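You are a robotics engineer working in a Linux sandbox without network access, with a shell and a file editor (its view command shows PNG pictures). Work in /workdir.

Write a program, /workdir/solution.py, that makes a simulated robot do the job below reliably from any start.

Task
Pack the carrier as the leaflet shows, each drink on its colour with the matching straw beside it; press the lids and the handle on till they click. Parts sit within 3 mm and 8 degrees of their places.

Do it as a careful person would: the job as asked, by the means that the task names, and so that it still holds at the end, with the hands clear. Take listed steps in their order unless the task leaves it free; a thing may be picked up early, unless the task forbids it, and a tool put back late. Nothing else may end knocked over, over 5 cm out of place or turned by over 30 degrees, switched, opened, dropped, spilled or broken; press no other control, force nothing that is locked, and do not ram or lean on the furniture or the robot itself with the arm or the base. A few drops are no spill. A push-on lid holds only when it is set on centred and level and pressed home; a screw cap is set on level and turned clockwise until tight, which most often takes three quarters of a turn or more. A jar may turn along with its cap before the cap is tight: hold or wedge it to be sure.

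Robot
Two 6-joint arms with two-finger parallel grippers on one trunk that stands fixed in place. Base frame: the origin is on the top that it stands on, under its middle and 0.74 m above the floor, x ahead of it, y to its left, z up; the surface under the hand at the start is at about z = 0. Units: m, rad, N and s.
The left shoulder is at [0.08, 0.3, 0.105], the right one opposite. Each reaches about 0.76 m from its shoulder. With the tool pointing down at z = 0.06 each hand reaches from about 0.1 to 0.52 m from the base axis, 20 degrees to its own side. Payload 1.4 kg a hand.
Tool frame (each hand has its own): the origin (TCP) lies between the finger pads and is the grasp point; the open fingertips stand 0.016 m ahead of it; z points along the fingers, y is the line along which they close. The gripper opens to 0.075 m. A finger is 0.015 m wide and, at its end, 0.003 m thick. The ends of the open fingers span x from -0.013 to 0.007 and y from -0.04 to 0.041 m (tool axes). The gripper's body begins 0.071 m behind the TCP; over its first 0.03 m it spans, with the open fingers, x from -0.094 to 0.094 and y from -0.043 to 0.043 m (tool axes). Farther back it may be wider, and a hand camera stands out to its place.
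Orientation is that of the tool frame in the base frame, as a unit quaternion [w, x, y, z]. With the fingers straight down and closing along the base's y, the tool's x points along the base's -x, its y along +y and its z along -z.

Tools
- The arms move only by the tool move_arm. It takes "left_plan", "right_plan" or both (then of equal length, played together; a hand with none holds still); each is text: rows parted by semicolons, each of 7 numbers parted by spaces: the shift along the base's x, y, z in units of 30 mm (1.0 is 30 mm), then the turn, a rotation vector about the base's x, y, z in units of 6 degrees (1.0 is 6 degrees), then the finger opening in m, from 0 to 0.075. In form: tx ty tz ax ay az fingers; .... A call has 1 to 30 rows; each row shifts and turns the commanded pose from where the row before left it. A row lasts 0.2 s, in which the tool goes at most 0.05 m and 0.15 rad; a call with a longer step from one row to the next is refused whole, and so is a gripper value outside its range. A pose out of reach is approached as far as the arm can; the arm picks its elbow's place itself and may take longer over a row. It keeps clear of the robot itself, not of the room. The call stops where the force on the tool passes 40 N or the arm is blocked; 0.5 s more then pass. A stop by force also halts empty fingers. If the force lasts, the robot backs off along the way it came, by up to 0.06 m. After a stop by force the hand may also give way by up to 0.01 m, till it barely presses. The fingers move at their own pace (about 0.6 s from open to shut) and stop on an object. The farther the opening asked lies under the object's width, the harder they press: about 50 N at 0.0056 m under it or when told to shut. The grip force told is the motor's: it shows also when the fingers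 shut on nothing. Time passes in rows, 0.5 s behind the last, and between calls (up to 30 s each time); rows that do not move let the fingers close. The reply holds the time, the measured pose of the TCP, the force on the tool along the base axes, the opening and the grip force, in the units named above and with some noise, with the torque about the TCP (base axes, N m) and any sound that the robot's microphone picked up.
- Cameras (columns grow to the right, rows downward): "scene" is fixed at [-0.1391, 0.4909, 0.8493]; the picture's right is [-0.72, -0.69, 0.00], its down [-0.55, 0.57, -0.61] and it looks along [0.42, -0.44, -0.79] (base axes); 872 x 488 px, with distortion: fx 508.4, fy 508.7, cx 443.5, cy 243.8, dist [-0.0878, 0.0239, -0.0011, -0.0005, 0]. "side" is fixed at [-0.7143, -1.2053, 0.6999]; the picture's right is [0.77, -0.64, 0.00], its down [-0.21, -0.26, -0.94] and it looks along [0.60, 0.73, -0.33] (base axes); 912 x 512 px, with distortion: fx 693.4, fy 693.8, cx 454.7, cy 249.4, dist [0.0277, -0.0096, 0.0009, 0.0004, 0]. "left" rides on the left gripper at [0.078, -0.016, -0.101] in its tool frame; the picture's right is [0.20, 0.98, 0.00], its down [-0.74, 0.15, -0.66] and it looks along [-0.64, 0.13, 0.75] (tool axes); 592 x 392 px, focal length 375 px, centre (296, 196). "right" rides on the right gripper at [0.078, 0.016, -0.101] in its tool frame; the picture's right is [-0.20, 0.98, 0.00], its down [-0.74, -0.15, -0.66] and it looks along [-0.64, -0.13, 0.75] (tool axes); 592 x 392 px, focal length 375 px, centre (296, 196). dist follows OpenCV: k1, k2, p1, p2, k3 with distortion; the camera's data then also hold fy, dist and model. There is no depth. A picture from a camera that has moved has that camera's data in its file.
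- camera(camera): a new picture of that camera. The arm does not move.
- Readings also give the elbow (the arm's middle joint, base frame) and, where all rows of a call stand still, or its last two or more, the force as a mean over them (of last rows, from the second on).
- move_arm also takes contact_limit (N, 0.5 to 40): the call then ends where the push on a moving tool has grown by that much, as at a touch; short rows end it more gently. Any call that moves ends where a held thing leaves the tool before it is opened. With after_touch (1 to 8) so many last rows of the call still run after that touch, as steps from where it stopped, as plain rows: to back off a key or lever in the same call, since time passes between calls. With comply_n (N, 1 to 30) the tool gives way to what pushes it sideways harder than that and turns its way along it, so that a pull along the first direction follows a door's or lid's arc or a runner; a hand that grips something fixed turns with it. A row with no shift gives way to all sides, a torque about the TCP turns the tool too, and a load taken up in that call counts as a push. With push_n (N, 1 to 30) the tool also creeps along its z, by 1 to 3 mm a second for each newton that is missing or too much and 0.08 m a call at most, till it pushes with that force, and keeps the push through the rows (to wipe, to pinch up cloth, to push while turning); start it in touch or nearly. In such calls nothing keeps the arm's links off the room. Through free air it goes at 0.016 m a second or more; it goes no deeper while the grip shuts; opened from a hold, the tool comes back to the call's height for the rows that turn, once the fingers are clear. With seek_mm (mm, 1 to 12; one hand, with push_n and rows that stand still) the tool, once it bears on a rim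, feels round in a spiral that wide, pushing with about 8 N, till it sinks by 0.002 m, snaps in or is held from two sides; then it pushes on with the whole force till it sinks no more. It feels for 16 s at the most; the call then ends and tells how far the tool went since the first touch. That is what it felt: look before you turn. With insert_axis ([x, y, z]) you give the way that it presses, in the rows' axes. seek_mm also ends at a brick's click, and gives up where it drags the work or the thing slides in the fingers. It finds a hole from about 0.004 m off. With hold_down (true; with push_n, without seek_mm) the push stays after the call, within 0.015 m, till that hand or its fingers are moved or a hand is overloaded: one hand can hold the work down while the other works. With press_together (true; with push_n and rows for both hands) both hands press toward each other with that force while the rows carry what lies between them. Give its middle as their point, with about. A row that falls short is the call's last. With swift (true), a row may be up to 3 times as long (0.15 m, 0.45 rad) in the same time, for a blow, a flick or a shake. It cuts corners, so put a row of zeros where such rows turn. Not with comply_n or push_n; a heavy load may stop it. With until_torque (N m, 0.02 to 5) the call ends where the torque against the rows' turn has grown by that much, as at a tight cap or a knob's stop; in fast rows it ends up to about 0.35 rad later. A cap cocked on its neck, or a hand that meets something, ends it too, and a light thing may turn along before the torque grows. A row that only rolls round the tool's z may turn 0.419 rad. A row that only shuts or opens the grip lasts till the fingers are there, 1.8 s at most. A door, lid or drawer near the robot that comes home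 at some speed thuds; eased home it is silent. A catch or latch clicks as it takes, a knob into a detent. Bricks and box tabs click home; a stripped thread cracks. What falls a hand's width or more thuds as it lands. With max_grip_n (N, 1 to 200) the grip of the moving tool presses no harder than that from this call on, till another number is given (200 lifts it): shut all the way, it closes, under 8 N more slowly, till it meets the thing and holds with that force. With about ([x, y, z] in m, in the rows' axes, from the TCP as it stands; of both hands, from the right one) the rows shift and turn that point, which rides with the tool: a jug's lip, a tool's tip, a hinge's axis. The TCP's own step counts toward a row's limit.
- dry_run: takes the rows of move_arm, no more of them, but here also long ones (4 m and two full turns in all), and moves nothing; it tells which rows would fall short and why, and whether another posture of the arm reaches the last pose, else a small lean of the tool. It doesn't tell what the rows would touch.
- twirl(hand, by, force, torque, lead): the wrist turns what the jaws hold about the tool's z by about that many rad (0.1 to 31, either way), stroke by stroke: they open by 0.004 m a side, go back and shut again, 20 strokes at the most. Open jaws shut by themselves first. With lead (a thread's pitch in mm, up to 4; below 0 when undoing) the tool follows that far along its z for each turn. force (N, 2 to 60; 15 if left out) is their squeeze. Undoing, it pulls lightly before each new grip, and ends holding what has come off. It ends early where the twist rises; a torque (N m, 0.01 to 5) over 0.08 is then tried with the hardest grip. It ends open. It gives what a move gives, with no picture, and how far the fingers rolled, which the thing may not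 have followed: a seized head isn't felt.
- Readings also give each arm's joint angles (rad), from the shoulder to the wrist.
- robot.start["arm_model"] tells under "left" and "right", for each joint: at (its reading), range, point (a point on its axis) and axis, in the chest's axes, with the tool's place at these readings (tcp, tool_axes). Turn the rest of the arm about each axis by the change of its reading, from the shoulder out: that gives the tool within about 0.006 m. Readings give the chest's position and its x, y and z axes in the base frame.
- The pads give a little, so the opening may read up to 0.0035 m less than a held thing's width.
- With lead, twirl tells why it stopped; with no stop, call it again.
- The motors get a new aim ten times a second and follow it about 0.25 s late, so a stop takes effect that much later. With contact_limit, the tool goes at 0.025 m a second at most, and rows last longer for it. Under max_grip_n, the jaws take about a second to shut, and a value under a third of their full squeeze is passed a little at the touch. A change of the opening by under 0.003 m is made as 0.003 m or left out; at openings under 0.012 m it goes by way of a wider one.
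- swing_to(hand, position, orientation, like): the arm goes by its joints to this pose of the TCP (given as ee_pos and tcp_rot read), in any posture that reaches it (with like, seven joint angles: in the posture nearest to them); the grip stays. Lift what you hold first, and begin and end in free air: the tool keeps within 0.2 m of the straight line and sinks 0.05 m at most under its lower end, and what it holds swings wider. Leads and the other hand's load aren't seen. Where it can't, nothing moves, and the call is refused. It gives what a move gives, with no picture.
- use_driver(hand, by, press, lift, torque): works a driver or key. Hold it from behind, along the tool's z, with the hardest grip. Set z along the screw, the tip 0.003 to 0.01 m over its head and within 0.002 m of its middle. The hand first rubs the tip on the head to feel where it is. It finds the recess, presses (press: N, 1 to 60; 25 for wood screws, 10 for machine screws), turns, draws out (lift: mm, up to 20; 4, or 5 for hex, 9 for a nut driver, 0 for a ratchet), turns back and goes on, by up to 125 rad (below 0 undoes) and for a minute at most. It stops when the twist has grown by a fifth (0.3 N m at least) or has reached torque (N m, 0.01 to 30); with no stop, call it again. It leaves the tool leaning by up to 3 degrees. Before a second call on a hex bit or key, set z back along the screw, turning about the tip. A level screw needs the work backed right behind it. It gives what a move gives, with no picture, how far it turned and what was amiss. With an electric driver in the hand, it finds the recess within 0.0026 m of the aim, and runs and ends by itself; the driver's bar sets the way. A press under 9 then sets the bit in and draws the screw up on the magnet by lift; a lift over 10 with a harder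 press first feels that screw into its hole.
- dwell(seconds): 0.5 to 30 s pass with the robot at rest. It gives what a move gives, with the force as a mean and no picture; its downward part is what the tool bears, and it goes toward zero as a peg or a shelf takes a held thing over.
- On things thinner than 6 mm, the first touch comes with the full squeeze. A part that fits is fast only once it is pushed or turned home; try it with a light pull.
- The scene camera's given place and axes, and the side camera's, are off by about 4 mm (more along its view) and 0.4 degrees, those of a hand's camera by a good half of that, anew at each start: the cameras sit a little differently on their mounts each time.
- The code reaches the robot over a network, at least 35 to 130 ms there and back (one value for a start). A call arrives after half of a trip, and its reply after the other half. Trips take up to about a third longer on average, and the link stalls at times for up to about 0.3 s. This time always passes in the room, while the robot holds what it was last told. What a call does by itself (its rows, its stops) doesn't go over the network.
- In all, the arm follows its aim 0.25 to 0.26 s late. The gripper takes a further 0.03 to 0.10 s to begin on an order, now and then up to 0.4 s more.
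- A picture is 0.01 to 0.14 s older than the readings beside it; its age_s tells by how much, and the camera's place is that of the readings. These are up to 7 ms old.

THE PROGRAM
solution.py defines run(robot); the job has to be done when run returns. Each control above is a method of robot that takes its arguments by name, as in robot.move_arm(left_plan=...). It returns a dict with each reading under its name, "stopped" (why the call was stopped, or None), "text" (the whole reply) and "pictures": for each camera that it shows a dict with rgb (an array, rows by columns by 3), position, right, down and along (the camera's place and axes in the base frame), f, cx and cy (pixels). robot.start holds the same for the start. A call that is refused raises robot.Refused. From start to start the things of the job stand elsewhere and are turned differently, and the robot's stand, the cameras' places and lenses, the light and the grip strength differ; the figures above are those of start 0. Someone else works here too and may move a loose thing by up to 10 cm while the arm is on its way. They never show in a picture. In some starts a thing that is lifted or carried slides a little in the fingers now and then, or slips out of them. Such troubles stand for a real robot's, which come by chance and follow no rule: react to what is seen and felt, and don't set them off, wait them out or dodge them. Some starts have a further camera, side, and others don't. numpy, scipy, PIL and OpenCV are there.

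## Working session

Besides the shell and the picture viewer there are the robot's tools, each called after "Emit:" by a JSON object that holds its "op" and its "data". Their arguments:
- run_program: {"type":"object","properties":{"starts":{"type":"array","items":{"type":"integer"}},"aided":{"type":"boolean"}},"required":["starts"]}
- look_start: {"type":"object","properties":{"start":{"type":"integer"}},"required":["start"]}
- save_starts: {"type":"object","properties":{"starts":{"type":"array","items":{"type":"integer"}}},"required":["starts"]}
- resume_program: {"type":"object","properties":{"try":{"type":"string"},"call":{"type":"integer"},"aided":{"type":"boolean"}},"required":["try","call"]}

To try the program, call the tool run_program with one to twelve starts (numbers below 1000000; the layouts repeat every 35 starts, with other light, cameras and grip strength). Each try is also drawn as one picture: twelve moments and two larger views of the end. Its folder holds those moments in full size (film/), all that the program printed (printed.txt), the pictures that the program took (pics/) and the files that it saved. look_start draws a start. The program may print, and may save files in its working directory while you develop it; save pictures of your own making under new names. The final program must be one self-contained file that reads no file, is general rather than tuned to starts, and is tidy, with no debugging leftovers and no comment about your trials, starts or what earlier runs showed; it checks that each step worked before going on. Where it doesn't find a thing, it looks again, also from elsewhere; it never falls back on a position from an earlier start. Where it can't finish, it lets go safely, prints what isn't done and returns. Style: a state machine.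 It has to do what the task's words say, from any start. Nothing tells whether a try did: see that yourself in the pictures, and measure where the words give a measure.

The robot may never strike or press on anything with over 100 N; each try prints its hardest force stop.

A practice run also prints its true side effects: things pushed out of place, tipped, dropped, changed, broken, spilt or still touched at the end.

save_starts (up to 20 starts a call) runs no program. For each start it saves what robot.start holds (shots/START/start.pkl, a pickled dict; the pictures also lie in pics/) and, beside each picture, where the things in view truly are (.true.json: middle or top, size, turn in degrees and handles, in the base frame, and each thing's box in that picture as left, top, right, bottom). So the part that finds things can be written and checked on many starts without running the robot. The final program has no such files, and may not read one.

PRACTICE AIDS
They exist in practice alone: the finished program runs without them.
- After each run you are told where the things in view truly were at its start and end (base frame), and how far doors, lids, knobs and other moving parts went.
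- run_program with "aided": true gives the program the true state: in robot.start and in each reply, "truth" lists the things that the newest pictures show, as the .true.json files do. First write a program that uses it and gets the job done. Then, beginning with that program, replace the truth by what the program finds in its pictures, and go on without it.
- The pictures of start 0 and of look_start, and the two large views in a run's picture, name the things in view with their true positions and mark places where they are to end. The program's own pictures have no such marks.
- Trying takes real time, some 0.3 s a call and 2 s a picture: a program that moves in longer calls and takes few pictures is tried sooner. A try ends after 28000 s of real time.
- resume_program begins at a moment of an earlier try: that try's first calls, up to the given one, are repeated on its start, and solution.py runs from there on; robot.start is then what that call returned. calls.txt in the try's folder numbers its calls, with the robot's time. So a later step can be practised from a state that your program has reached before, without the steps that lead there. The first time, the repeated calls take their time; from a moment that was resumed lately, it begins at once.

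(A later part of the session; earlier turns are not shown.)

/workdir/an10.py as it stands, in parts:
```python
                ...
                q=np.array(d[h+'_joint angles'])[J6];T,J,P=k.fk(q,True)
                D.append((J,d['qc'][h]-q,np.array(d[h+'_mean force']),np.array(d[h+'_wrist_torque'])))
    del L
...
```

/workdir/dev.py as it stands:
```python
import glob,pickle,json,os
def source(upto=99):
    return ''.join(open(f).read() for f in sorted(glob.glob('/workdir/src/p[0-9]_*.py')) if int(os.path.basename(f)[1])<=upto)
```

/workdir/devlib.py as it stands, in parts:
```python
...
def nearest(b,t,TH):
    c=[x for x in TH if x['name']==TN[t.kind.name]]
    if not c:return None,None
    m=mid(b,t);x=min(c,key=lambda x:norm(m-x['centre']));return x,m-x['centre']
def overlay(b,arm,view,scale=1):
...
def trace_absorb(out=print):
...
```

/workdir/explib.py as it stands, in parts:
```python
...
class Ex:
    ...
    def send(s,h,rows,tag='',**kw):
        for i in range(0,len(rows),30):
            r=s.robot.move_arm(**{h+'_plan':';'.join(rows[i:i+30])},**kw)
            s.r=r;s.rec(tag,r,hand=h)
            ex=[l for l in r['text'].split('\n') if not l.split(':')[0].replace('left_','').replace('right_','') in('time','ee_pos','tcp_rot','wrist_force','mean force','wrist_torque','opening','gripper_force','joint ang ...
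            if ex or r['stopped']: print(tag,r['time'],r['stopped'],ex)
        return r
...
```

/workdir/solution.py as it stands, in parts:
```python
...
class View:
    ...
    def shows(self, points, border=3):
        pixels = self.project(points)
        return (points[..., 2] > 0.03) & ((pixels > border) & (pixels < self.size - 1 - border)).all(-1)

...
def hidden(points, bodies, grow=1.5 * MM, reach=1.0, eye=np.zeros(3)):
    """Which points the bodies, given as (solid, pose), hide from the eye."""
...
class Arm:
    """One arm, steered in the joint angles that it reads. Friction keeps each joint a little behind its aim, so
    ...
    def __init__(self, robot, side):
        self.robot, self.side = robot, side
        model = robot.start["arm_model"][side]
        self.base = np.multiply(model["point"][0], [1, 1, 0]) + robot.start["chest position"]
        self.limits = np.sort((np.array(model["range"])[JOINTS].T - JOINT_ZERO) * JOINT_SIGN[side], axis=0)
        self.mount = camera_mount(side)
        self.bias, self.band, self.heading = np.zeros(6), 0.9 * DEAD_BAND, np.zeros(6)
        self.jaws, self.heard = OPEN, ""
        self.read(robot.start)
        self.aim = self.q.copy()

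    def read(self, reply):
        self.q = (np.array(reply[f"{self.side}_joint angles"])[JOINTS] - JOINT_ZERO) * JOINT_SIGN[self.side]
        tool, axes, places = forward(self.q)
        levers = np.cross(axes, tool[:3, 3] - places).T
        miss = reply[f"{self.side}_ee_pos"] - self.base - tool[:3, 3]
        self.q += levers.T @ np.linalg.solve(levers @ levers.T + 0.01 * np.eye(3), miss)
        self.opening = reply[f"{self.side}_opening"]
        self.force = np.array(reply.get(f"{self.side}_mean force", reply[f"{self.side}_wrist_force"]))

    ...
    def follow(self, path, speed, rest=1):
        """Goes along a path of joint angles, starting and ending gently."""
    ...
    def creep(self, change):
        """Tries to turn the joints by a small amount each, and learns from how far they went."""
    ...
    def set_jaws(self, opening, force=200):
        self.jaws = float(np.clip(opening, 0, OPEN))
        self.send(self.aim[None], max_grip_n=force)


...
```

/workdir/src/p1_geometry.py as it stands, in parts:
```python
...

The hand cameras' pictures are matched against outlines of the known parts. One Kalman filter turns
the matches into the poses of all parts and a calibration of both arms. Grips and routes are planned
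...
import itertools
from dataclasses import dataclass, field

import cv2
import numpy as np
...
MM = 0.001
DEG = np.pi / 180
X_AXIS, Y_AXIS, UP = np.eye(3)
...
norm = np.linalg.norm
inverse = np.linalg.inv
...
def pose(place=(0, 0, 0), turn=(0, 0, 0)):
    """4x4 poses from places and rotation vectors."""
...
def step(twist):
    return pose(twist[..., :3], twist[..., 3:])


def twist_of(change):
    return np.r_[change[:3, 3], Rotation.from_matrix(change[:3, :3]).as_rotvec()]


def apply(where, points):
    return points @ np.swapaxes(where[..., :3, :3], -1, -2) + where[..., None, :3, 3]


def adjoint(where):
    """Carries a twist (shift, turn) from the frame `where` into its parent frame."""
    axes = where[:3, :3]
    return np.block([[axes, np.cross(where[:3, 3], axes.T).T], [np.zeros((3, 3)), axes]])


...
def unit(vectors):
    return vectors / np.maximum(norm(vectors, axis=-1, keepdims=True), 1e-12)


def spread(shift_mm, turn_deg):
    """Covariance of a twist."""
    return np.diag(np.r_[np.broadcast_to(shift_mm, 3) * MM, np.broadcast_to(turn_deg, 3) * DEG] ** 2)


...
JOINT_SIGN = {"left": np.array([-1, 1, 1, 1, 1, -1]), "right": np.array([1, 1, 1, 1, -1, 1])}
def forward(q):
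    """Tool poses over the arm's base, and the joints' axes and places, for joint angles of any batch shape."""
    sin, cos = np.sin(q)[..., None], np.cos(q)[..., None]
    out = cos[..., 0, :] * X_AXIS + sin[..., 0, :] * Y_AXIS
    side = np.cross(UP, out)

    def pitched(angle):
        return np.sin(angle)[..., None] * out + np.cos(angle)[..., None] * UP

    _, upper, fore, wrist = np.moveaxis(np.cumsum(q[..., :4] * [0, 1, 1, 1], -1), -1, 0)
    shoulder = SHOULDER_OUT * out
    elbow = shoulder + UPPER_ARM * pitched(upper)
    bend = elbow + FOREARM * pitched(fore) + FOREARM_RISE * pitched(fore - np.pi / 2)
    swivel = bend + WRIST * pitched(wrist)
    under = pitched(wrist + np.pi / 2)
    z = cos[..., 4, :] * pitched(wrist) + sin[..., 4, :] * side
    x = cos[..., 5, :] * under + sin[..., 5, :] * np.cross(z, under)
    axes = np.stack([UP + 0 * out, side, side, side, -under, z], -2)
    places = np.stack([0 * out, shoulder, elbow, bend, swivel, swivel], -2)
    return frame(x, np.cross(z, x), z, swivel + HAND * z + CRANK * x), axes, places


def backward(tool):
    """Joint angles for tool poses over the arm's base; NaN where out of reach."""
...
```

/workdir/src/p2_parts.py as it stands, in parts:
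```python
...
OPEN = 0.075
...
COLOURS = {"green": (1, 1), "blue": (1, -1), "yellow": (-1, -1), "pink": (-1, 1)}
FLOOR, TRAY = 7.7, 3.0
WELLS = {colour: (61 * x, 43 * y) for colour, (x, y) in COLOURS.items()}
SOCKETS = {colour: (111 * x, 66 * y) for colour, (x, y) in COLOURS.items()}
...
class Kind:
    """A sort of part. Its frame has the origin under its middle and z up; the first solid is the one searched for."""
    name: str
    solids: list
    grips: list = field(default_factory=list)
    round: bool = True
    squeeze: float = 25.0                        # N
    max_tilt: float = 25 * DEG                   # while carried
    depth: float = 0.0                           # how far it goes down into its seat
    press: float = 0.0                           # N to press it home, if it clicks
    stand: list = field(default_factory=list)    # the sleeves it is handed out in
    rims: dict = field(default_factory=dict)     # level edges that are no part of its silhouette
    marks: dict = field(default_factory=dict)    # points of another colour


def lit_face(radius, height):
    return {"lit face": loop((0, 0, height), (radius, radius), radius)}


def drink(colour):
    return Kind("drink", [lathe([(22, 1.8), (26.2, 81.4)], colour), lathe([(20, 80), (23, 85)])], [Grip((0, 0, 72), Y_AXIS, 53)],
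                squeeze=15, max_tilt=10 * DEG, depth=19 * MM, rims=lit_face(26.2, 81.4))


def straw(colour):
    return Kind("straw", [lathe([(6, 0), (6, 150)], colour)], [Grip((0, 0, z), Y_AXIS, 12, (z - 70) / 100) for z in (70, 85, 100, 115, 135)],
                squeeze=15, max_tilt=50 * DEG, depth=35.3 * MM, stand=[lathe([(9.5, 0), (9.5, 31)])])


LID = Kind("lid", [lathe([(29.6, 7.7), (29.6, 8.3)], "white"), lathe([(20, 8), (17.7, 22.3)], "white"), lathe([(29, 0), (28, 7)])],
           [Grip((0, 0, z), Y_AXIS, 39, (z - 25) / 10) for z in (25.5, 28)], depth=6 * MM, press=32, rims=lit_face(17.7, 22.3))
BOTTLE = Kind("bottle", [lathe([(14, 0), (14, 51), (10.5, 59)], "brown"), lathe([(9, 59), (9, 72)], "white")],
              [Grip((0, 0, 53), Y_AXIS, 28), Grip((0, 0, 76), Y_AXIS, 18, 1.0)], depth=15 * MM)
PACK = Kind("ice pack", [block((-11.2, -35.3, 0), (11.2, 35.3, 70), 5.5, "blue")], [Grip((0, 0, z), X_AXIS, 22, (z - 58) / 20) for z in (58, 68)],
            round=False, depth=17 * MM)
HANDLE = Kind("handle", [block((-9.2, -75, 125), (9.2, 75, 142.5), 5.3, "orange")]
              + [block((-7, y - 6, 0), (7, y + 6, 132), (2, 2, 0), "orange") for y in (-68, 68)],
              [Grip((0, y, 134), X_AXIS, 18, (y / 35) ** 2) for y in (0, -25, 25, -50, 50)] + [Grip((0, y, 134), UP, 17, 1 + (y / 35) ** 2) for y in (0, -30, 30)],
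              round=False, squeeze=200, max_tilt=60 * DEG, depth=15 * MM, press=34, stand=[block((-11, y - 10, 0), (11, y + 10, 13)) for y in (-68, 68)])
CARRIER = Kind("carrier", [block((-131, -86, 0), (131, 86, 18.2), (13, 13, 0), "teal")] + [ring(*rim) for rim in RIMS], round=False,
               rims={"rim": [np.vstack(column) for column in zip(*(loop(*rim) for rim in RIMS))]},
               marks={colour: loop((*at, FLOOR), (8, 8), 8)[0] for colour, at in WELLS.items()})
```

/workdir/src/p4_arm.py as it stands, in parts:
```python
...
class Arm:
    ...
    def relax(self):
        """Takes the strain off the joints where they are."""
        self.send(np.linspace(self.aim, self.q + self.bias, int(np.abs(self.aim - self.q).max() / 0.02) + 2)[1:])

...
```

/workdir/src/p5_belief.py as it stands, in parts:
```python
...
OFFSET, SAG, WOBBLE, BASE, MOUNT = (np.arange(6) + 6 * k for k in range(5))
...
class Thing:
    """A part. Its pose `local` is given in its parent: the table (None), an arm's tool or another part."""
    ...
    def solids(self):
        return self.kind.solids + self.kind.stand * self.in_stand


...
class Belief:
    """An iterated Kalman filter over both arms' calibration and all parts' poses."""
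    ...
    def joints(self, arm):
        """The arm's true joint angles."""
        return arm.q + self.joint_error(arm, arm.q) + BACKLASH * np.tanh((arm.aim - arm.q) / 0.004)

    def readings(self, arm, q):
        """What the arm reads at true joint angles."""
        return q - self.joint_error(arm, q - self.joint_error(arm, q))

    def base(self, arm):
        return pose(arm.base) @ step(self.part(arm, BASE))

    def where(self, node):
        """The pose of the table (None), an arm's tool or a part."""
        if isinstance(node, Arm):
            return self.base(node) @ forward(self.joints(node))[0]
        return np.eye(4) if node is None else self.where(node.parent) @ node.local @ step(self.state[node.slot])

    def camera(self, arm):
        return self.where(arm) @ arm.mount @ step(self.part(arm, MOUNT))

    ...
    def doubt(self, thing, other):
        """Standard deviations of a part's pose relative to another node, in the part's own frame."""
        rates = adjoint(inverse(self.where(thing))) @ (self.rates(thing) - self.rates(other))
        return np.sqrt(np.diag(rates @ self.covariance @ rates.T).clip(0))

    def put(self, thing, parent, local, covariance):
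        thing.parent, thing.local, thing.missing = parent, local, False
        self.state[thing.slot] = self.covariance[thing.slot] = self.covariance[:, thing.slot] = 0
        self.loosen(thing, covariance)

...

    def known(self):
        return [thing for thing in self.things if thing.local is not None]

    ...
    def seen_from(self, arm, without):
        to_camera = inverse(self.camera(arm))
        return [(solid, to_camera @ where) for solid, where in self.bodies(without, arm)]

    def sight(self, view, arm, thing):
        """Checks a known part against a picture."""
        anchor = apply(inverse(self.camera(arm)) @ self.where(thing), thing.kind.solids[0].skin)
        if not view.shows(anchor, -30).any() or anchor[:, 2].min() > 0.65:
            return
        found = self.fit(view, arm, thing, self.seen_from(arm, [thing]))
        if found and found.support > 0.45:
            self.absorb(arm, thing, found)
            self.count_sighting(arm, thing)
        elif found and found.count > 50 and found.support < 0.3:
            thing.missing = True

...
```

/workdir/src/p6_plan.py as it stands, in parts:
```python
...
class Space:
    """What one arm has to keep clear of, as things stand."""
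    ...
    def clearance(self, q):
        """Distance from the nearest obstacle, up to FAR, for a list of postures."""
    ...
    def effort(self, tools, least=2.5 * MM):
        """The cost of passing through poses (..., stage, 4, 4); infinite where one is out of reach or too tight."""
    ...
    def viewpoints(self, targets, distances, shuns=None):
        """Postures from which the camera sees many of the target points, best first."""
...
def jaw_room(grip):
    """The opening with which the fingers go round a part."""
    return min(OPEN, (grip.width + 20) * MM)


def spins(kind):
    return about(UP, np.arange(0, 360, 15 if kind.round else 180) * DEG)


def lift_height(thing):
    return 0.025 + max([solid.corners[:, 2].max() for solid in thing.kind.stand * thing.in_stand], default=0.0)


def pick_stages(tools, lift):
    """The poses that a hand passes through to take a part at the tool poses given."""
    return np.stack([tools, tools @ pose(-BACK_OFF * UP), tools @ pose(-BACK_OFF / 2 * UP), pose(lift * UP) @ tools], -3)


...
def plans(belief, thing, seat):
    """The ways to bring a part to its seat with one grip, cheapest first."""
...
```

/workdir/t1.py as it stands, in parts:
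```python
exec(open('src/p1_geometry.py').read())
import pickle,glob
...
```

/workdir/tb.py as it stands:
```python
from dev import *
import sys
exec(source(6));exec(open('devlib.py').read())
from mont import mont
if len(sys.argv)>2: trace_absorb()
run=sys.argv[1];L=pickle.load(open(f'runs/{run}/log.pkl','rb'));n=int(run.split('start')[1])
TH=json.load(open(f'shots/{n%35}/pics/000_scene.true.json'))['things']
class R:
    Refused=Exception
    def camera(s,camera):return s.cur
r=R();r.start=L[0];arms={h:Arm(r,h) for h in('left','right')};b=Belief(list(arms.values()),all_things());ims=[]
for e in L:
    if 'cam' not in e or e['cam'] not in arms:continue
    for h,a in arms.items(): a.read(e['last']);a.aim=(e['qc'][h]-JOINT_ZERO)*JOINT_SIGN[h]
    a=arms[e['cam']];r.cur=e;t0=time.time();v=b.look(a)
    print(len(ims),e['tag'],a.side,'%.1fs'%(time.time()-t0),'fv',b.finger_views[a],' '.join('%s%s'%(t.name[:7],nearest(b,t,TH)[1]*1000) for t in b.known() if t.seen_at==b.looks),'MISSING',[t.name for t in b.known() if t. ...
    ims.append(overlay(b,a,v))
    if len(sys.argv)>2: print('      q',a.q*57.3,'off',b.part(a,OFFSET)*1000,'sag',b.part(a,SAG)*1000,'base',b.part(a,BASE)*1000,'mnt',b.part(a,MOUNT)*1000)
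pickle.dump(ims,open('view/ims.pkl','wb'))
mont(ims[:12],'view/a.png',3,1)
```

View /workdir/view/a.png

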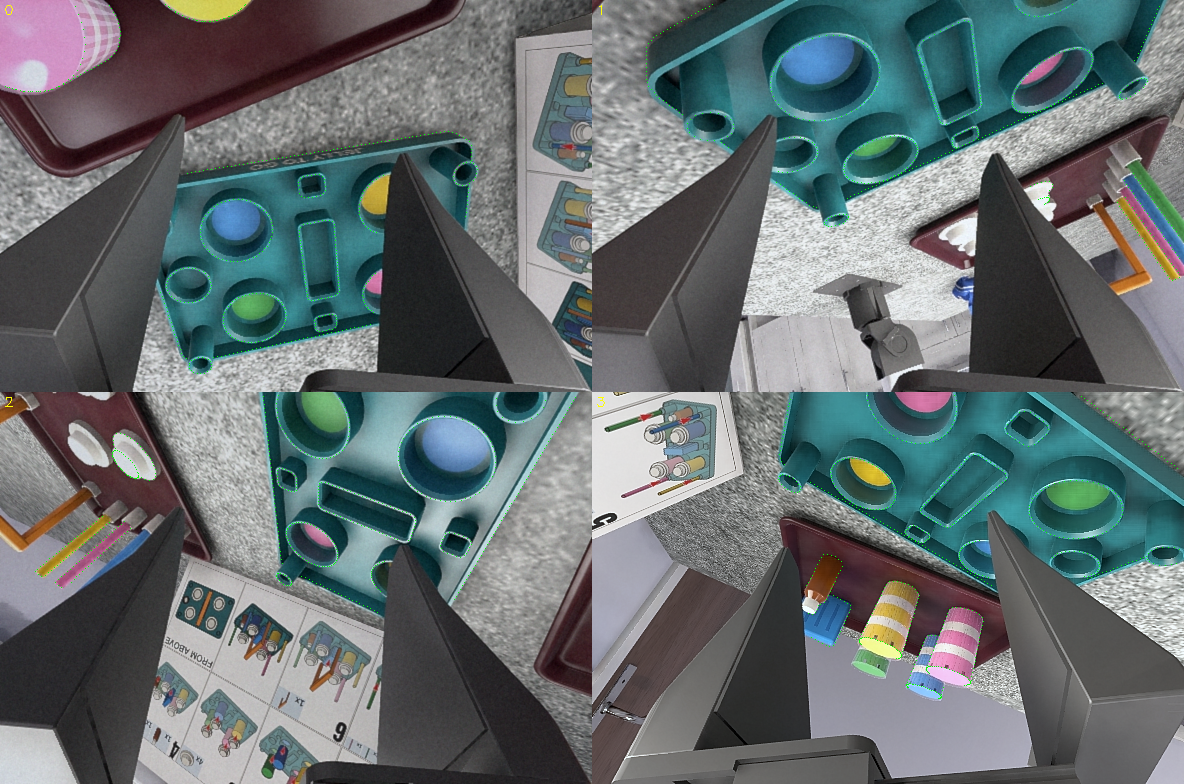

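```bash
cd /workdir
cat > src/p7_pilot.py <<'EOF'
# ---------------------------------------------------------------- moving by the belief

FAST, LADEN, SLOW = 0.16, 0.11, 0.04
LANDING_NOISE = np.array([2.0, 2.5, 3.0, 3.0, 2.5, 2.5]) / 1000
SMALLEST_STEP = np.array([4, 4, 8, 6, 4, 4]) / 1000
JOINT_SETS = np.array(list(itertools.product((0, 1), repeat=6)))[1:]
PARKED = {"left": np.array([55, -20, 95, 45, 0, 0]) * DEG, "right": np.array([-55, -20, 95, 45, 0, 0]) * DEG}


def best_joint_steps(rates, error):
    """The joint steps that leave the least error, given that a joint can't step finely and lands roughly."""
    designs = rates * JOINT_SETS[:, None]
    steps = np.linalg.solve(designs.swapaxes(1, 2) @ designs + np.eye(6) / 0.03 ** 2, (error @ designs)[..., None])[..., 0]
    steps = np.sign(steps) * np.maximum(np.abs(steps), SMALLEST_STEP) * JOINT_SETS
    costs = ((steps @ rates.T - error) ** 2).sum(1) + JOINT_SETS @ (norm(rates, axis=0) * LANDING_NOISE) ** 2
    return steps[costs.argmin()]


class Pilot:
    """Moves the arms to true poses, as far as the belief knows them."""

    def __init__(self, belief):
        self.belief = belief

    def load(self, arm):
        return next((thing for thing in self.belief.things if thing.parent is arm), None)

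    def space(self, arm, **options):
        unknown = any(thing.local is None for thing in self.belief.things)
        return Space(self.belief, arm, arm.opening, self.load(arm), floor=TALLEST * unknown, **options)

    def travel(self, arm, goal):
        """Goes to a posture round all obstacles. False if there is no way."""
        route = self.space(arm).route(self.belief.joints(arm), goal)
        for posture in [] if route is None else route:
            arm.follow([self.belief.readings(arm, posture)], LADEN if self.load(arm) else FAST)
        return route is not None

    def slide(self, arm, tool, speed=SLOW):
        """Moves the tool in a straight line to a pose, or as far as it reaches."""
        start = self.belief.where(arm)
        tools = start @ step(np.linspace(0, 1, 7)[1:, None] * twist_of(inverse(start) @ tool))
        path = backward(inverse(self.belief.base(arm)) @ tools)
        path = path[np.isfinite(path).all(1)]
        if len(path):
            arm.follow(self.belief.readings(arm, path), speed)

    def error(self, arm, tool, point):
        """The shift of a point of the tool and the turn, in the table's axes, that lead to a pose."""
        now = self.belief.where(arm)
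        return np.r_[((tool - now) @ [*point, 1])[:3], twist_of(tool @ inverse(now))[3:]]

    def settle(self, arm, tool, point, scale, tries=8):
        """Creeps until the error, multiplied by the matrix `scale`, is under one. Returns what is left of it."""
        for attempt in range(tries + 1):
            error = scale @ self.error(arm, tool, point)
            if norm(error) < 1 + 0.06 * attempt or attempt == tries:
                return norm(error)
            at = apply(self.belief.where(arm), np.array([point]))[0]
            rates = adjoint(pose(-at)) @ self.belief.rates(arm)[:, self.belief.slots[arm][OFFSET]]
            arm.creep(best_joint_steps(scale @ rates, error))

    def push(self, arm, point, force):
        """Strains the joints so that a point of the tool bears on what it touches with a force (N, table's axes)."""
        at = apply(self.belief.where(arm), np.array([point]))[0]
        rates = adjoint(pose(-at)) @ self.belief.rates(arm)[:, self.belief.slots[arm][OFFSET]]
        return force @ rates[:3] / STIFFNESS

    def park(self, arm):
        return np.abs(self.belief.joints(arm) - PARKED[arm.side]).max() < 0.15 or self.travel(arm, PARKED[arm.side])

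    def inspect(self, arms, targets, distances, shuns=None):
        """Has the best placed of the arms look at the target points. Returns that arm and its picture, or None."""
        choices = [(share, arm, q) for arm in arms for share, q in self.space(arm).viewpoints(targets, distances, shuns)[:3]]
        for _, arm, q in sorted(choices, key=lambda choice: -choice[0]):
            if self.travel(arm, q):
                return arm, self.belief.look(arm)
        return None


EOF
cat > src/p8_job.py <<'EOF'
# ---------------------------------------------------------------- the job

State = Enum("State", "RAISE SURVEY CHOOSE APPROACH GRASP LIFT CARRY ALIGN INSERT PRESS RELEASE CHECK RECOVER FINISH DONE")
TABLE_GRID = np.array([(x, y, 0.03) for x in np.arange(0.15, 0.5, 0.035) for y in np.arange(-0.55, 0.71, 0.035)])
LID_SEAT = 79 * MM
HOVER = 0.012


@dataclass(eq=False)
class Task:
    """One seat to fill: the step of the leaflet, the parts that would do, and the seat's pose in its host."""
    name: str
    step: int
    parts: list
    host: Thing
    local: np.ndarray
    part: Thing = None
    done: bool = False
    setbacks: int = 0


def leaflet():
    """All parts, and the tasks that the leaflet sets."""
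    carrier = Thing("carrier", CARRIER)
    drinks = {colour: Thing(f"{colour} drink", drink(colour)) for colour in COLOURS}
    lids = [Thing(f"lid {k + 1}", LID) for k in range(len(COLOURS))]

    def into_carrier(step_number, thing, place):
        return Task(thing.name, step_number, [thing], carrier, pose(np.array([*place, FLOOR]) * MM))

    tasks = [into_carrier(2, drinks[colour], WELLS[colour]) for colour in COLOURS]
    tasks += [Task(f"lid of the {colour} drink", 3, lids, drinks[colour], pose(LID_SEAT * UP)) for colour in COLOURS]
    tasks += [into_carrier(4, Thing("bottle", BOTTLE), (107, 0)), into_carrier(4, Thing("ice pack", PACK), (0, 0))]
    tasks += [into_carrier(5, Thing(f"{colour} straw", straw(colour)), SOCKETS[colour]) for colour in COLOURS]
    tasks += [into_carrier(6, Thing("handle", HANDLE), (0, 0))]
    return [carrier] + list(dict.fromkeys(part for task in tasks for part in task.parts)), tasks


def tolerance(shift_mm, turn_deg):
    """The matrix that scales an error so that it is one at these sizes."""
    return np.sqrt(inverse(spread(shift_mm, turn_deg)))


class Job:
    """The state machine. Each state is a method that returns the next state."""

    def __init__(self, robot):
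        self.arms = [Arm(robot, side) for side in JOINT_SIGN]
        things, self.tasks = leaflet()
        self.belief = Belief(self.arms, things)
        self.pilot = Pilot(self.belief)
        self.carrier = self.belief.carrier
        self.unseen, self.survey_looks = TABLE_GRID, 0
        self.task = self.part = self.plan = self.arm = None
        self.spin = np.eye(4)
        self.entries = 0

    def run(self, state=State.RAISE):
        while state is not State.DONE:
            try:
                state = getattr(self, f"on_{state.name.lower()}")()
            except Blocked as trouble:
                state = self.setback(trouble)

    # ---- helpers

    @property
    def other(self):
        return next(arm for arm in self.arms if arm is not self.arm)

    def setback(self, why):
        print(f"{self.task.name if self.task else 'looking round'}: {why}")
        if self.task:
            self.task.setbacks += 1
        return State.RECOVER

    def seat(self, task):
        return self.belief.where(task.host) @ task.local

    def offset(self, task):
        """How a task's part lies off its seat: sideways, upward, tilted and turned."""
        local = inverse(self.seat(task)) @ self.belief.where(task.part)
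        turned = 0.0 if task.part.kind.round else np.arcsin(min(1, abs(local[0, 1])))
        return norm(local[:2, 3]), local[2, 3], np.arccos(min(1, local[2, 2])), turned

    def grasp_pose(self, back=0.0):
        return self.belief.where(self.part) @ self.plan.hold @ pose(-back * UP)

    def in_hand(self):
        return inverse(self.belief.where(self.arm)) @ self.belief.where(self.part)

    def seat_pose(self, height):
        """The tool's pose with the part that high over its seat."""
        return self.seat(self.task) @ pose(height * UP) @ self.spin @ inverse(self.in_hand())

    def holding(self):
        return self.part is not None and self.part.parent is self.arm and abs(self.arm.opening / MM - self.plan.grip.width) < 6

    def settle_over_seat(self, height, loose=1.0):
        scale = tolerance((0.8, 0.8, 2.0), (1.5, 1.5, 10 if self.part.kind.round else 0.8)) / loose
        return self.pilot.settle(self.arm, self.seat_pose(height), self.in_hand()[:3, 3], scale)

    # ---- states

    def on_raise(self):
        for arm in self.arms:
            arm.follow([arm.q - 0.5 * np.eye(6)[1]], LADEN)
            arm.set_jaws(OPEN)
        for arm in self.arms:
            self.belief.look(arm)
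        return State.SURVEY

    def on_survey(self):
        """Looks round until every part has been seen twice."""
        wanted = [thing for thing in self.belief.things if thing.parent is None and (thing.missing or thing.sightings < 2)]
        blind = [arm for arm in self.arms if not self.belief.carrier_views[arm]]
        if not wanted and not blind or self.survey_looks > 30:
            self.unseen, self.survey_looks = TABLE_GRID, 0
            return State.CHOOSE if self.carrier.local is not None else State.FINISH
        self.survey_looks += 1
        if len(self.unseen) < 0.1 * len(TABLE_GRID):
            self.unseen = TABLE_GRID
        glimpsed = [thing for thing in wanted if thing.local is not None and not thing.missing]
        if self.carrier.local is None:
            arms, targets = self.arms, self.unseen[np.argsort(np.abs(self.unseen[:, 1] - 0.1))[:60]]
        elif blind:
            arms, targets = blind, apply(self.belief.where(self.carrier), CARRIER.rims["rim"][0][::8])
        elif len(glimpsed) < len(wanted):
            arms, targets = self.arms, self.unseen
        else:
            arms, targets = self.arms, np.vstack([apply(self.belief.where(thing), thing.kind.solids[0].skin[::8]) for thing in glimpsed])
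        seen = self.pilot.inspect(arms, targets, (0.22, 0.36))
        if seen and self.belief.carrier_views[seen[0]]:
            self.unseen = self.unseen[~self.belief.sees(*seen, self.unseen)]
        return State.SURVEY

    def on_choose(self):
        """Picks the next seat of the leaflet's current step, and the best way to fill it."""
        self.task = self.part = None
        waiting = [task for task in self.tasks if not task.done and task.setbacks < 6
                   and (task.host is self.carrier or task.host.parent is self.carrier)]
        if not waiting:
            return State.FINISH
        self.task = min(waiting, key=lambda task: (task.step, task.setbacks // 2, -self.seat(task)[0, 3]))
        parts = [part for part in self.task.parts if part.local is not None and not part.missing and part.parent is None]
        if not parts:
            self.task.setbacks += 2
            return State.SURVEY
        self.part = self.task.part = min(parts, key=lambda part: norm(self.belief.where(part)[:3, 3] - self.seat(self.task)[:3, 3]))
        options = plans(self.belief, self.part, self.seat(self.task))
        if not options:
            return self.setback("no grip reaches both the part and its seat")
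        self.plan, self.arm, self.entries = options[0], options[0].arm, 0
        return State.APPROACH

    def on_approach(self):
        """Brings the open fingers round the part, looking again at each stage."""
        arm, planned = self.arm, self.belief.where(self.part)
        self.pilot.park(self.other)
        arm.set_jaws(jaw_room(self.plan.grip))
        if not self.pilot.travel(arm, self.pilot.space(arm).joints(self.grasp_pose(BACK_OFF))):
            return self.setback("no way to the part")
        for back in (0.03, 0.0):
            self.belief.look(arm)
            if self.part.missing:
                return self.setback("the part isn't where it was")
            if norm(self.belief.where(self.part)[:3, 3] - planned[:3, 3]) > 0.015:
                return State.RECOVER
            self.pilot.slide(arm, self.grasp_pose(back))
        return State.GRASP

    def on_grasp(self):
        arm, part, grip = self.arm, self.part, self.plan.grip
        self.belief.look(arm)
        if part.missing:
            return self.setback("the part isn't between the fingers")
        axes = np.kron(np.eye(2), self.grasp_pose()[:3, :3].T)
        self.pilot.settle(arm, self.grasp_pose(), np.zeros(3), tolerance((1.8, 1.0, 1.8), (1.2, 3, 1.2)) @ axes)
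        arm.set_jaws(0, part.kind.squeeze)
        if abs(arm.opening / MM - grip.width) > 6:
            return self.setback(f"the fingers closed to {arm.opening / MM:.0f} mm")
        self.belief.take(part, arm, grip)
        return State.LIFT

    def on_lift(self):
        height = lift_height(self.part)
        self.belief.leave_stand(self.part)
        self.pilot.slide(self.arm, pose(height * UP) @ self.belief.where(self.arm))
        self.belief.look(self.arm)
        return State.CARRY if self.holding() else self.setback("the part didn't come along")

    def on_carry(self):
        """Takes the part to just over its seat, turned the way that leaves the hand most room."""
        kind = self.part.kind
        space = Space(self.belief, self.arm, self.arm.opening + 0.01, ignore=[self.part])
        turns = spins(kind)
        tools = self.seat(self.task) @ turns @ inverse(self.in_hand())
        costs = space.effort(pick_stages(tools, kind.depth + HOVER), least=0.0)
        for k in np.argsort(costs)[:4]:
            self.spin = turns[k]
            if np.isfinite(costs[k]) and self.pilot.travel(self.arm, space.joints(self.seat_pose(kind.depth + HOVER))):
                return State.ALIGN
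        return self.setback("no way to the seat")

    def on_align(self):
        """Measures the part against its seat, with the other hand's camera too if need be, and centres it."""
        arm, part, host = self.arm, self.part, self.task.host
        self.belief.look(arm)
        if not self.holding():
            return self.setback("the part has left the fingers")
        if self.carrier.missing or norm(self.offset(self.task)[0]) > 0.02:
            return self.setback("the seat isn't where it was")
        self.pilot.slide(arm, self.seat_pose(part.kind.depth + 0.004))
        self.belief.look(arm)
        if norm(self.belief.doubt(part, host)[:2]) > 0.9 * MM or self.entries > 0:
            targets = apply(self.seat(self.task) @ pose(part.kind.depth * UP), part.kind.foot)
            line_of_sight = unit(targets.mean(0) - self.belief.camera(arm)[:3, 3])
            self.pilot.inspect([self.other], targets, (0.15, 0.3), line_of_sight)
        self.settle_over_seat(part.kind.depth + 0.003)
        return State.INSERT

    def on_insert(self):
        arm, kind = self.arm, self.part.kind
        self.entries += 1
        self.pilot.slide(arm, self.seat_pose(-0.003), SLOW / 2)
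        self.belief.look(arm)
        sideways, up, tilt, _ = self.offset(self.task)
        if up > kind.depth - 0.004 and not kind.press:
            if self.entries > 5:
                return self.setback("the part doesn't go in")
            self.pilot.slide(arm, self.seat_pose(kind.depth + 0.006))
            return State.ALIGN
        return State.PRESS if kind.press else State.RELEASE

    def on_press(self):
        arm, kind = self.arm, self.part.kind
        arm.heard, start = "", arm.aim.copy()
        strain = self.pilot.push(arm, self.in_hand()[:3, 3], -UP * kind.press)
        for share in np.linspace(0.2, 1, 5):
            arm.send(np.linspace(arm.aim, start + share * strain, 4)[1:])
            if "click" in arm.heard:
                break
        arm.relax()
        self.belief.look(arm)
        return State.RELEASE

    def on_release(self):
        arm = self.arm
        arm.set_jaws(self.arm.opening + 0.012, self.part.kind.squeeze)
        self.belief.give(self.part, self.task.host)
        self.pilot.slide(arm, self.belief.where(arm) @ pose(-BACK_OFF * UP))
        return State.CHECK

    def on_check(self):
        self.belief.look(self.arm)
        self.task.done = True
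        return State.CHOOSE

    def on_recover(self):
        return State.DONE

    def on_finish(self):
        for arm in self.arms:
            self.pilot.park(arm)
        return State.DONE


def run(robot):
    Job(robot).run()
EOF
python - <<'EOF'
p='src/p1_geometry.py';s=open(p).read()
s=s.replace("from dataclasses import dataclass, field\n","from dataclasses import dataclass, field\nfrom enum import Enum\n");open(p,'w').write(s)
p='src/p2_parts.py';s=open(p).read()
s=s.replace('''    marks: dict = field(default_factory=dict)    # points of another colour
''','''    marks: dict = field(default_factory=dict)    # points of another colour

    @property
    def foot(self):
        """Points on its lowest 25 mm."""
        skin = np.vstack([solid.skin for solid in self.solids])
        return skin[skin[:, 2] < 25 * MM]
''');open(p,'w').write(s)
p='src/p5_belief.py';s=open(p).read()
s=s.replace('''    def known(self):''','''    def take(self, thing, arm, grip):
        """Makes a part ride on a tool whose pads have just centred it and turned it square."""
        local = inverse(self.where(arm)) @ self.where(thing)
        across = unit(local[1, :3] * ([1, 1, 0] if thing.kind.round and not grip.axis[2] else grip.axis ** 2))
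        point = apply(local, np.multiply([grip.point], MM))[0]
        local = pose(point * [1, 0, 1]) @ pose(turn=np.cross(local[:3, :3] @ across, Y_AXIS)) @ pose(-point) @ local
        to_part = adjoint(inverse(local))
        self.put(thing, arm, local, to_part @ spread((1.0, 0.4, 1.0), (0.6, 1.2, 0.6)) @ to_part.T)

    def leave_stand(self, thing):
        self.empty_stands += [(solid, self.where(thing)) for solid in thing.kind.stand * thing.in_stand]
        thing.in_stand = False

    def give(self, thing, host):
        """Makes a part that has been let go ride on another."""
        self.put(thing, host, inverse(self.where(host)) @ self.where(thing), spread((1, 1, 1.5), (1.5, 1.5, 0 if thing.kind.round else 1.5)))

    def known(self):''')
s=s.replace('''    def sight(self, view, arm, thing):''','''    def sees(self, arm, view, points):
        """Which points of the table's frame the picture just taken shows well."""
        points = apply(inverse(self.camera(arm)), points)
        return view.shows(points, 30) & (norm(points, axis=1) < 0.5) & ~hidden(points, self.seen_from(arm, self.things), 8 * MM)

    def sight(self, view, arm, thing):''')
open(p,'w').write(s)
EOF
cat > tail.py <<'EOF'

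# ======== dev tail
import os,sys,traceback
exec(open('/workdir/devlib.py').read()) if False else None
EOF
cat > mk.py <<'EOF'
import sys
from dev import source
# python mk.py final | python mk.py dev "CFG overrides"
s=source(9)
if sys.argv[1]!='final': s+='\n# ======== dev tail\n'+open('/workdir/devlib.py').read()+open('/workdir/tail.py').read()+'\n'+'\n'.join(sys.argv[2:])+'\n'
open('/workdir/solution.py','w').write(s);compile(s,'s','exec')
EOF
cat > tail.py <<'EOF'
import os,sys,traceback,types
STOP_STEP=99;RESUME=None
class Spy:
    def __init__(s,robot):
        s.r=robot;s.Refused=robot.Refused;s.start=robot.start;s.n=0;s.truth=[];s.t=0;s.calls=[]
    def __getattr__(s,k):
        f=getattr(s.r,k)
        def g(**kw):
            s.n+=1;r=f(**kw)
            if 'time' in r:s.t=r['time']
            if r.get('pictures'):s.truth=r.get('truth') or [];s.pic=r['pictures']
            if k!='camera':
                ex=[l for l in r['text'].split('\n') if l.strip() and not l.split(':')[0].replace('left_','').replace('right_','') in('time','ee_pos','tcp_rot','wrist_force','mean force','wrist_torque','opening','gripper_force','joint angles','elbow','head pan, tilt','chest position','chest axes') and 'joints allow' not in l]
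                if ex or r['stopped']:LOG('   TEXT',r['stopped'],ex)
            return r
        return g
_lf=None
def LOG(*a):
    global _lf
    if _lf is None:_lf=open('log.txt','w')
    _lf.write(' '.join(str(x) for x in a)+'\n');_lf.flush()
class Pk(pickle.Pickler):
    def persistent_id(s,o):
        if isinstance(o,Spy):return 'robot'
        if isinstance(o,Kind):return 'kind:'+o.name+':'+str(o.solids[0].colour)
        if isinstance(o,type) and o.__name__ in OWN:return 'cls:'+o.__name__
OWN=('Job','Task','Thing','Arm','Belief','Pilot','Plan','Grip','Solid')
def save(job,name,**kw):
    with open(name,'wb') as f:Pk(f).dump(dict(job=job,**kw))
def load(name,robot=None):
    K={'kind:'+t.kind.name+':'+str(t.kind.solids[0].colour):t.kind for t in leaflet()[0]}
    class U(pickle.Unpickler):
        def persistent_load(s,p):return robot if p=='robot' else globals()[p[4:]] if p.startswith('cls:') else K[p]
    return U(open(name,'rb')).load()
Pk.reducer_override=lambda s,o:(_new,(type(o),),o.__dict__) if type(o).__name__ in OWN and not isinstance(o,type) else NotImplemented
import copyreg;_new=copyreg.__newobj__
def run(robot):
    spy=Spy(robot);os.makedirs('ov',exist_ok=True);os.makedirs('st',exist_ok=True);state=State.RAISE
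    if RESUME:
        d=load(RESUME,spy);job=d['job'];state=State[d['state']];spy.n=d['n']
    else: job=Job(spy)
    b=job.belief;_look=Belief.look;trace_absorb(LOG)
    def rel(t,h):
        x,y=nearest(b,t,spy.truth),nearest(b,h,spy.truth)
        return None if x[0] is None or y[0] is None else (x[1]-y[1])*1000
    def look(s,arm):
        t0=time.process_time();_shoot=arm.shoot
        def shoot():
            p=_shoot();del arm.shoot;save(job,'st/look%03d.pkl'%(s.looks+1),side=arm.side,pic={k:v for k,v in p.items()},truth=spy.truth,n=spy.n);return p
        arm.shoot=shoot;v=_look(s,arm);cv2.imwrite('ov/%03d.jpg'%s.looks,overlay(s,arm,v),[1,92]);o=''
        if job.part is not None and job.part.local is not None:
            x,e=nearest(b,job.part,spy.truth);o='part %s seen %d'%(job.part.name,job.part.seen_at==s.looks)
            if x:o+=' true %s tilt %s yaw %s err-vs-host %s'%(np.array(x['centre'])*1000,x['tilt'],x['yaw'],rel(job.part,job.task.host))
            if job.part.parent is not None:
                L=inverse(job.seat(job.task))@b.where(job.part);o+=' | off %s tilt %.1f doubt %s'%(L[:3,3]*1000,job.offset(job.task)[2]/DEG,b.doubt(job.part,job.task.host)[:3]*1000)
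        LOG('  look',s.looks,arm.side,'%.1fs'%(time.process_time()-t0),o,'missing',[t.name for t in s.known() if t.missing],'unknown',sum(t.local is None for t in s.things));return v
    Belief.look=look
    _settle=Pilot.settle
    def settle(s,arm,tool,point,scale,*a,**k):
        n=spy.n;e0=s.error(arm,tool,point);r=_settle(s,arm,tool,point,scale,*a,**k);e=s.error(arm,tool,point)
        LOG('  settle %d steps'%(spy.n-n),e0[:3]*1000,e0[3:]/DEG,'->',e[:3]*1000,e[3:]/DEG,'%.1f'%r);return r
    Pilot.settle=settle
    _send=Arm.send
    def send(a,aims,**k):
        q0=a.q.copy()
        try:_send(a,aims,**k)
        finally:
            spy.calls.append(dict(n=spy.n,side=a.side,q0=q0,q=a.q.copy(),aim=a.aim.copy(),rows=len(aims),F=a.force,op=a.opening,state=cur[0]))
            if cur[0] in('PRESS','INSERT','LIFT','RELEASE'):LOG('   send',len(aims),'tcp',b.where(a)[:3,3]*1000,'lag',(a.aim-a.q)*1000,'F',a.force,'op %.1f'%(a.opening*1000))
    Arm.send=send;cur=['']
    def wrap(st):
        f=getattr(Job,'on_'+st.name.lower())
        def g(s):
            cur[0]=st.name;save(job,'st/%04d_%s.pkl'%(spy.n,st.name),state=st.name,n=spy.n)
            LOG(st.name,'call',spy.n,'t %.0f'%spy.t,(s.task.name+' '+s.arm.side+' lean %.0f grip %s cost %.1f op %.1f'%(np.degrees(np.arctan2(-s.plan.hold[2,0],-s.plan.hold[2,2])),s.plan.grip.point,s.plan.cost,s.arm.opening*1000)) if s.task and s.plan else '')
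            if st is State.APPROACH and s.task.step>STOP_STEP:return State.DONE
            return f(s)
        setattr(Job,'on_'+st.name.lower(),g)
    for st in State:
        if st is not State.DONE:wrap(st)
    _sb=Job.setback
    def sb(s,why):LOG('SETBACK',why);return _sb(s,why)
    Job.setback=sb
    try:job.run(state)
    except Exception:LOG(traceback.format_exc());print(traceback.format_exc()[-600:])
    pickle.dump(spy.calls,open('calls.pkl','wb'));print('done',[t.name for t in job.tasks if t.done],'calls',spy.n,'looks',b.looks)
EOF
cat > fake.py <<'EOF'
# a crude stand-in robot to catch crashes offline (no pictures: belief from truth)
import sys,os;exec(open('solution.py').read());import tplan
EOF
rm fake.py; python mk.py dev "STOP_STEP=3" && python - <<'EOF'
exec(open('/workdir/solution.py').read())
import os,time
class R:
    Refused=Exception
r=R();r.start=pickle.load(open('shots/2/start.pkl','rb'));spy=Spy(r);j=Job(spy)
save(j,'/tmp/x.pkl',state='RAISE');d=load('/tmp/x.pkl',spy);print(d['job'].belief.things[3].name)
a=j.arms[0];a.q=a.aim=a.q-.5*np.eye(6)[1];a2=j.arms[1];a2.q=a2.aim=a2.q-.5*np.eye(6)[1]
for a in j.arms:
    t0=time.time();sp=j.pilot.space(a);print(sp.tools(j.belief.joints(a))[:3,3]*1000,sp.clearance(np.array([j.belief.joints(a),PARKED[a.side]])),sp.tools(PARKED[a.side])[:3,3]*1000)
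    V=sp.viewpoints(TABLE_GRID[np.argsort(np.abs(TABLE_GRID[:,1]-.1))[:60]],(.22,.36));print([(round(s,2),q/DEG) for s,q in V[:3]],time.time()-t0)
    print(sp.route(j.belief.joints(a),V[0][1])/DEG,time.time()-t0)
EOF
```

```text
yellow drink
[361.8 294.9 259.5] [0. 0.] [256.1 576.  316.1]
[(np.float64(0.62), array([  -3.6,  -13.9,  115.4,   69.1,  -46.9, -105.6])), (np.float64(0.6), array([ 13.5, -10.8, 113.6,  78.7, -48.4, -74.1])), (np.float64(0.57), array([-34.9,   2.3,  84.5,  73.5, -17.6, -83.7]))] 0.044966936111450195
[[  -3.6  -13.9  115.4   69.1  -46.9 -105.6]] 0.05228734016418457
[ 353.9 -295.5  274. ] [0. 0.] [ 256.1 -576.   316.1]
[(np.float64(0.7), array([ 73.1,   2.6,  83.7,  80.1, -13.3, -42.7])), (np.float64(0.65), array([ 50.8,   4.4,  84.8,  60.6,  15.7, 103.9])), (np.float64(0.63), array([49.4, 12.1, 70.7, 79.2, 19. , 85.2]))] 0.045488595962524414
[[ 73.1   2.6  83.7  80.1 -13.3 -42.7]] 0.05339694023132324
```

Emit:
{"op": "run_program", "data": {"starts": [2,5,8], "aided": true}}

```text
start 2: the program ran to its end; ended at 334 s after 174 calls; force stops 0; side effects: none; picture: runs/010_start2/film.png
truly, at the start (base frame, m): cup carrier middle [0.342, 0.084, 0.022], turned 171.0 degrees; jelly drink middle [0.245, 0.293, 0.046], turned -85.0 degrees; wide straw middle [0.47, -0.285, 0.078], turned -90.0 degrees; jelly drink middle [0.321, 0.415, 0.046], turned -85.0 degrees; wide straw middle [0.47, -0.195, 0.078], turned -90.0 degrees; jelly drink middle [0.33, 0.3, 0.046], turned -85.0 degrees; wide straw middle [0.47, -0.33, 0.078], turned -90.0 degrees; jelly drink middle [0.236, 0.408, 0.046], turned -85.0 degrees; wide straw middle [0.47, -0.24, 0.078], turned -90.0 degrees; tall ice pack middle [0.416, 0.422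, 0.038], turned -85.0 degrees; syrup bottle middle [0.425, 0.308, 0.039], turned -85.0 degrees; drink lid middle [0.265, -0.207, 0.014], turned -90.0 degrees; drink lid middle [0.265, -0.295, 0.014], turned -90.0 degrees; drink lid middle [0.36, -0.207, 0.014], turned -90.0 degrees; drink lid middle [0.36, -0.295, 0.014], turned -90.0 degrees; carrier handle middle [0.38, -0.38, 0.074], turned -90.0 degrees
truly, at the end (base frame, m): cup carrier middle [0.342, 0.084, 0.022], turned 171.0 degrees; jelly drink middle [0.394, 0.03, 0.05], turned -140.0 degrees; wide straw middle [0.47, -0.285, 0.078], turned -90.0 degrees; jelly drink middle [0.321, 0.415, 0.046], turned -85.0 degrees; wide straw middle [0.47, -0.195, 0.078], turned -90.0 degrees; jelly drink middle [0.408, 0.116, 0.05], turned -109.0 degrees; wide straw middle [0.47, -0.33, 0.078], turned -90.0 degrees; jelly drink middle [0.289, 0.135, 0.05], turned -155.0 degrees; wide straw middle [0.47, -0.24, 0.078], turned -90.0 degrees; tall ice pack middle [0.416, 0.422, 0.038], turned -85.0 degrees; syrup bottle middle [0.425, 0.308, 0.039], turned -85.0 degrees; drink lid middle [0.265, -0.207, 0.014], turned -90.0 degrees; drink lid middle [0.265, -0.295, 0.014], turned -90.0 degrees; drink lid middle [0.36, -0.207, 0.014], turned -90.0 degrees; drink lid middle [0.36, -0.295, 0.014], turned -90.0 degrees; carrier handle middle [0.38, -0.38, 0.074], turned -90.0 degrees
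green drink: the part isn't between the fingers
done ['blue drink', 'yellow drink', 'pink drink'] calls 174 looks 57

start 5: the program ran to its end; ended at 574 s after 328 calls; force stops 0; side effects: none; picture: runs/010_start5/film.png
truly, at the start (base frame, m): cup carrier middle [0.352, 0.197, 0.022], turned -176.0 degrees; jelly drink middle [0.231, 0.453, 0.046], turned -89.0 degrees; wide straw middle [0.47, -0.085, 0.078], turned -90.0 degrees; jelly drink middle [0.314, 0.569, 0.046], turned -89.0 degrees; wide straw middle [0.47, 0.005, 0.078], turned -90.0 degrees; jelly drink middle [0.316, 0.454, 0.046], turned -89.0 degrees; wide straw middle [0.47, -0.13, 0.078], turned -90.0 degrees; jelly drink middle [0.229, 0.568, 0.046], turned -89.0 degrees; wide straw middle [0.47, -0.04, 0.078], turned -90.0 degrees; tall ice pack middle [0.409, 0.571, 0.038], turned -89.0 degrees; syrup bottle middle [0.411, 0.456, 0.039], turned -89.0 degrees; drink lid middle [0.265, -0.007, 0.014], turned -90.0 degrees; drink lid middle [0.265, -0.095, 0.014], turned -90.0 degrees; drink lid middle [0.36, -0.007, 0.014], turned -90.0 degrees; drink lid middle [0.36, -0.095, 0.014], turned -90.0 degrees; carrier handle middle [0.38, -0.18, 0.074], turned -90.0 degrees
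truly, at the end (base frame, m): cup carrier middle [0.352, 0.197, 0.022], turned -176.0 degrees; jelly drink middle [0.415, 0.158, 0.05], turned -145.0 degrees; wide straw middle [0.47, -0.085, 0.078], turned -90.0 degrees; jelly drink middle [0.294, 0.15, 0.05], turned -161.0 degrees; wide straw middle [0.47, 0.005, 0.078], turned -90.0 degrees; jelly drink middle [0.409, 0.243, 0.05], turned -131.0 degrees; wide straw middle [0.47, -0.13, 0.078], turned -90.0 degrees; jelly drink middle [0.287, 0.236, 0.05], turned -161.0 degrees; wide straw middle [0.47, -0.04, 0.078], turned -90.0 degrees; tall ice pack middle [0.409, 0.571, 0.038], turned -89.0 degrees; syrup bottle middle [0.411, 0.456, 0.039], turned -89.0 degrees; drink lid middle [0.409, 0.243, 0.097], turned -57.0 degrees; drink lid middle [0.294, 0.142, 0.101], turned -69.0 degrees; drink lid middle [0.415, 0.158, 0.097], turned -86.0 degrees; drink lid middle [0.288, 0.235, 0.098], turned -76.0 degrees; carrier handle middle [0.38, -0.18, 0.074], turned -90.0 degrees
done ['green drink', 'blue drink', 'yellow drink', 'pink drink', 'lid of the green drink', 'lid of the blue drink', 'lid of the yellow drink', 'lid of the pink drink'] calls 328 looks 103

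start 8: the program ran to its end; ended at 299 s after 145 calls; force stops 0; side effects: none; picture: runs/010_start8/film.png
truly, at the start (base frame, m): cup carrier middle [0.356, -0.001, 0.022], turned -92.0 degrees; jelly drink middle [0.251, 0.27, 0.046], turned -93.0 degrees; wide straw middle [0.47, -0.285, 0.078], turned -90.0 degrees; jelly drink middle [0.341, 0.381, 0.046], turned -93.0 degrees; wide straw middle [0.47, -0.195, 0.078], turned -90.0 degrees; jelly drink middle [0.336, 0.266, 0.046], turned -93.0 degrees; wide straw middle [0.47, -0.33, 0.078], turned -90.0 degrees; jelly drink middle [0.257, 0.385, 0.046], turned -93.0 degrees; wide straw middle [0.47, -0.24, 0.078], turned -90.0 degrees; tall ice pack middle [0.436, 0.376, 0.038], turned -93.0 degrees; syrup bottle middle [0.431, 0.261, 0.039], turned -93.0 degrees; drink lid middle [0.265, -0.207, 0.014], turned -90.0 degrees; drink lid middle [0.265, -0.295, 0.014], turned -90.0 degrees; drink lid middle [0.36, -0.207, 0.014], turned -90.0 degrees; drink lid middle [0.36, -0.295, 0.014], turned -90.0 degrees; carrier handle middle [0.38, -0.38, 0.074], turned -90.0 degrees
truly, at the end (base frame, m): cup carrier middle [0.356, -0.001, 0.022], turned -92.0 degrees; jelly drink middle [0.4, 0.059, 0.05], turned -110.0 degrees; wide straw middle [0.47, -0.285, 0.078], turned -90.0 degrees; jelly drink middle [0.341, 0.381, 0.046], turned -93.0 degrees; wide straw middle [0.47, -0.195, 0.078], turned -90.0 degrees; jelly drink middle [0.314, 0.062, 0.05], turned -126.0 degrees; wide straw middle [0.47, -0.33, 0.078], turned -90.0 degrees; jelly drink middle [0.31, -0.059, 0.05], turned 176.0 degrees; wide straw middle [0.47, -0.24, 0.078], turned -90.0 degrees; tall ice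 pack middle [0.436, 0.376, 0.038], turned -93.0 degrees; syrup bottle middle [0.431, 0.261, 0.039], turned -93.0 degrees; drink lid middle [0.265, -0.207, 0.014], turned -90.0 degrees; drink lid middle [0.265, -0.295, 0.014], turned -90.0 degrees; drink lid middle [0.36, -0.207, 0.014], turned -90.0 degrees; drink lid middle [0.36, -0.295, 0.014], turned -90.0 degrees; carrier handle middle [0.38, -0.38, 0.074], turned -90.0 degrees
green drink: the part isn't between the fingers
done ['blue drink', 'yellow drink', 'pink drink'] calls 145 looks 51
```

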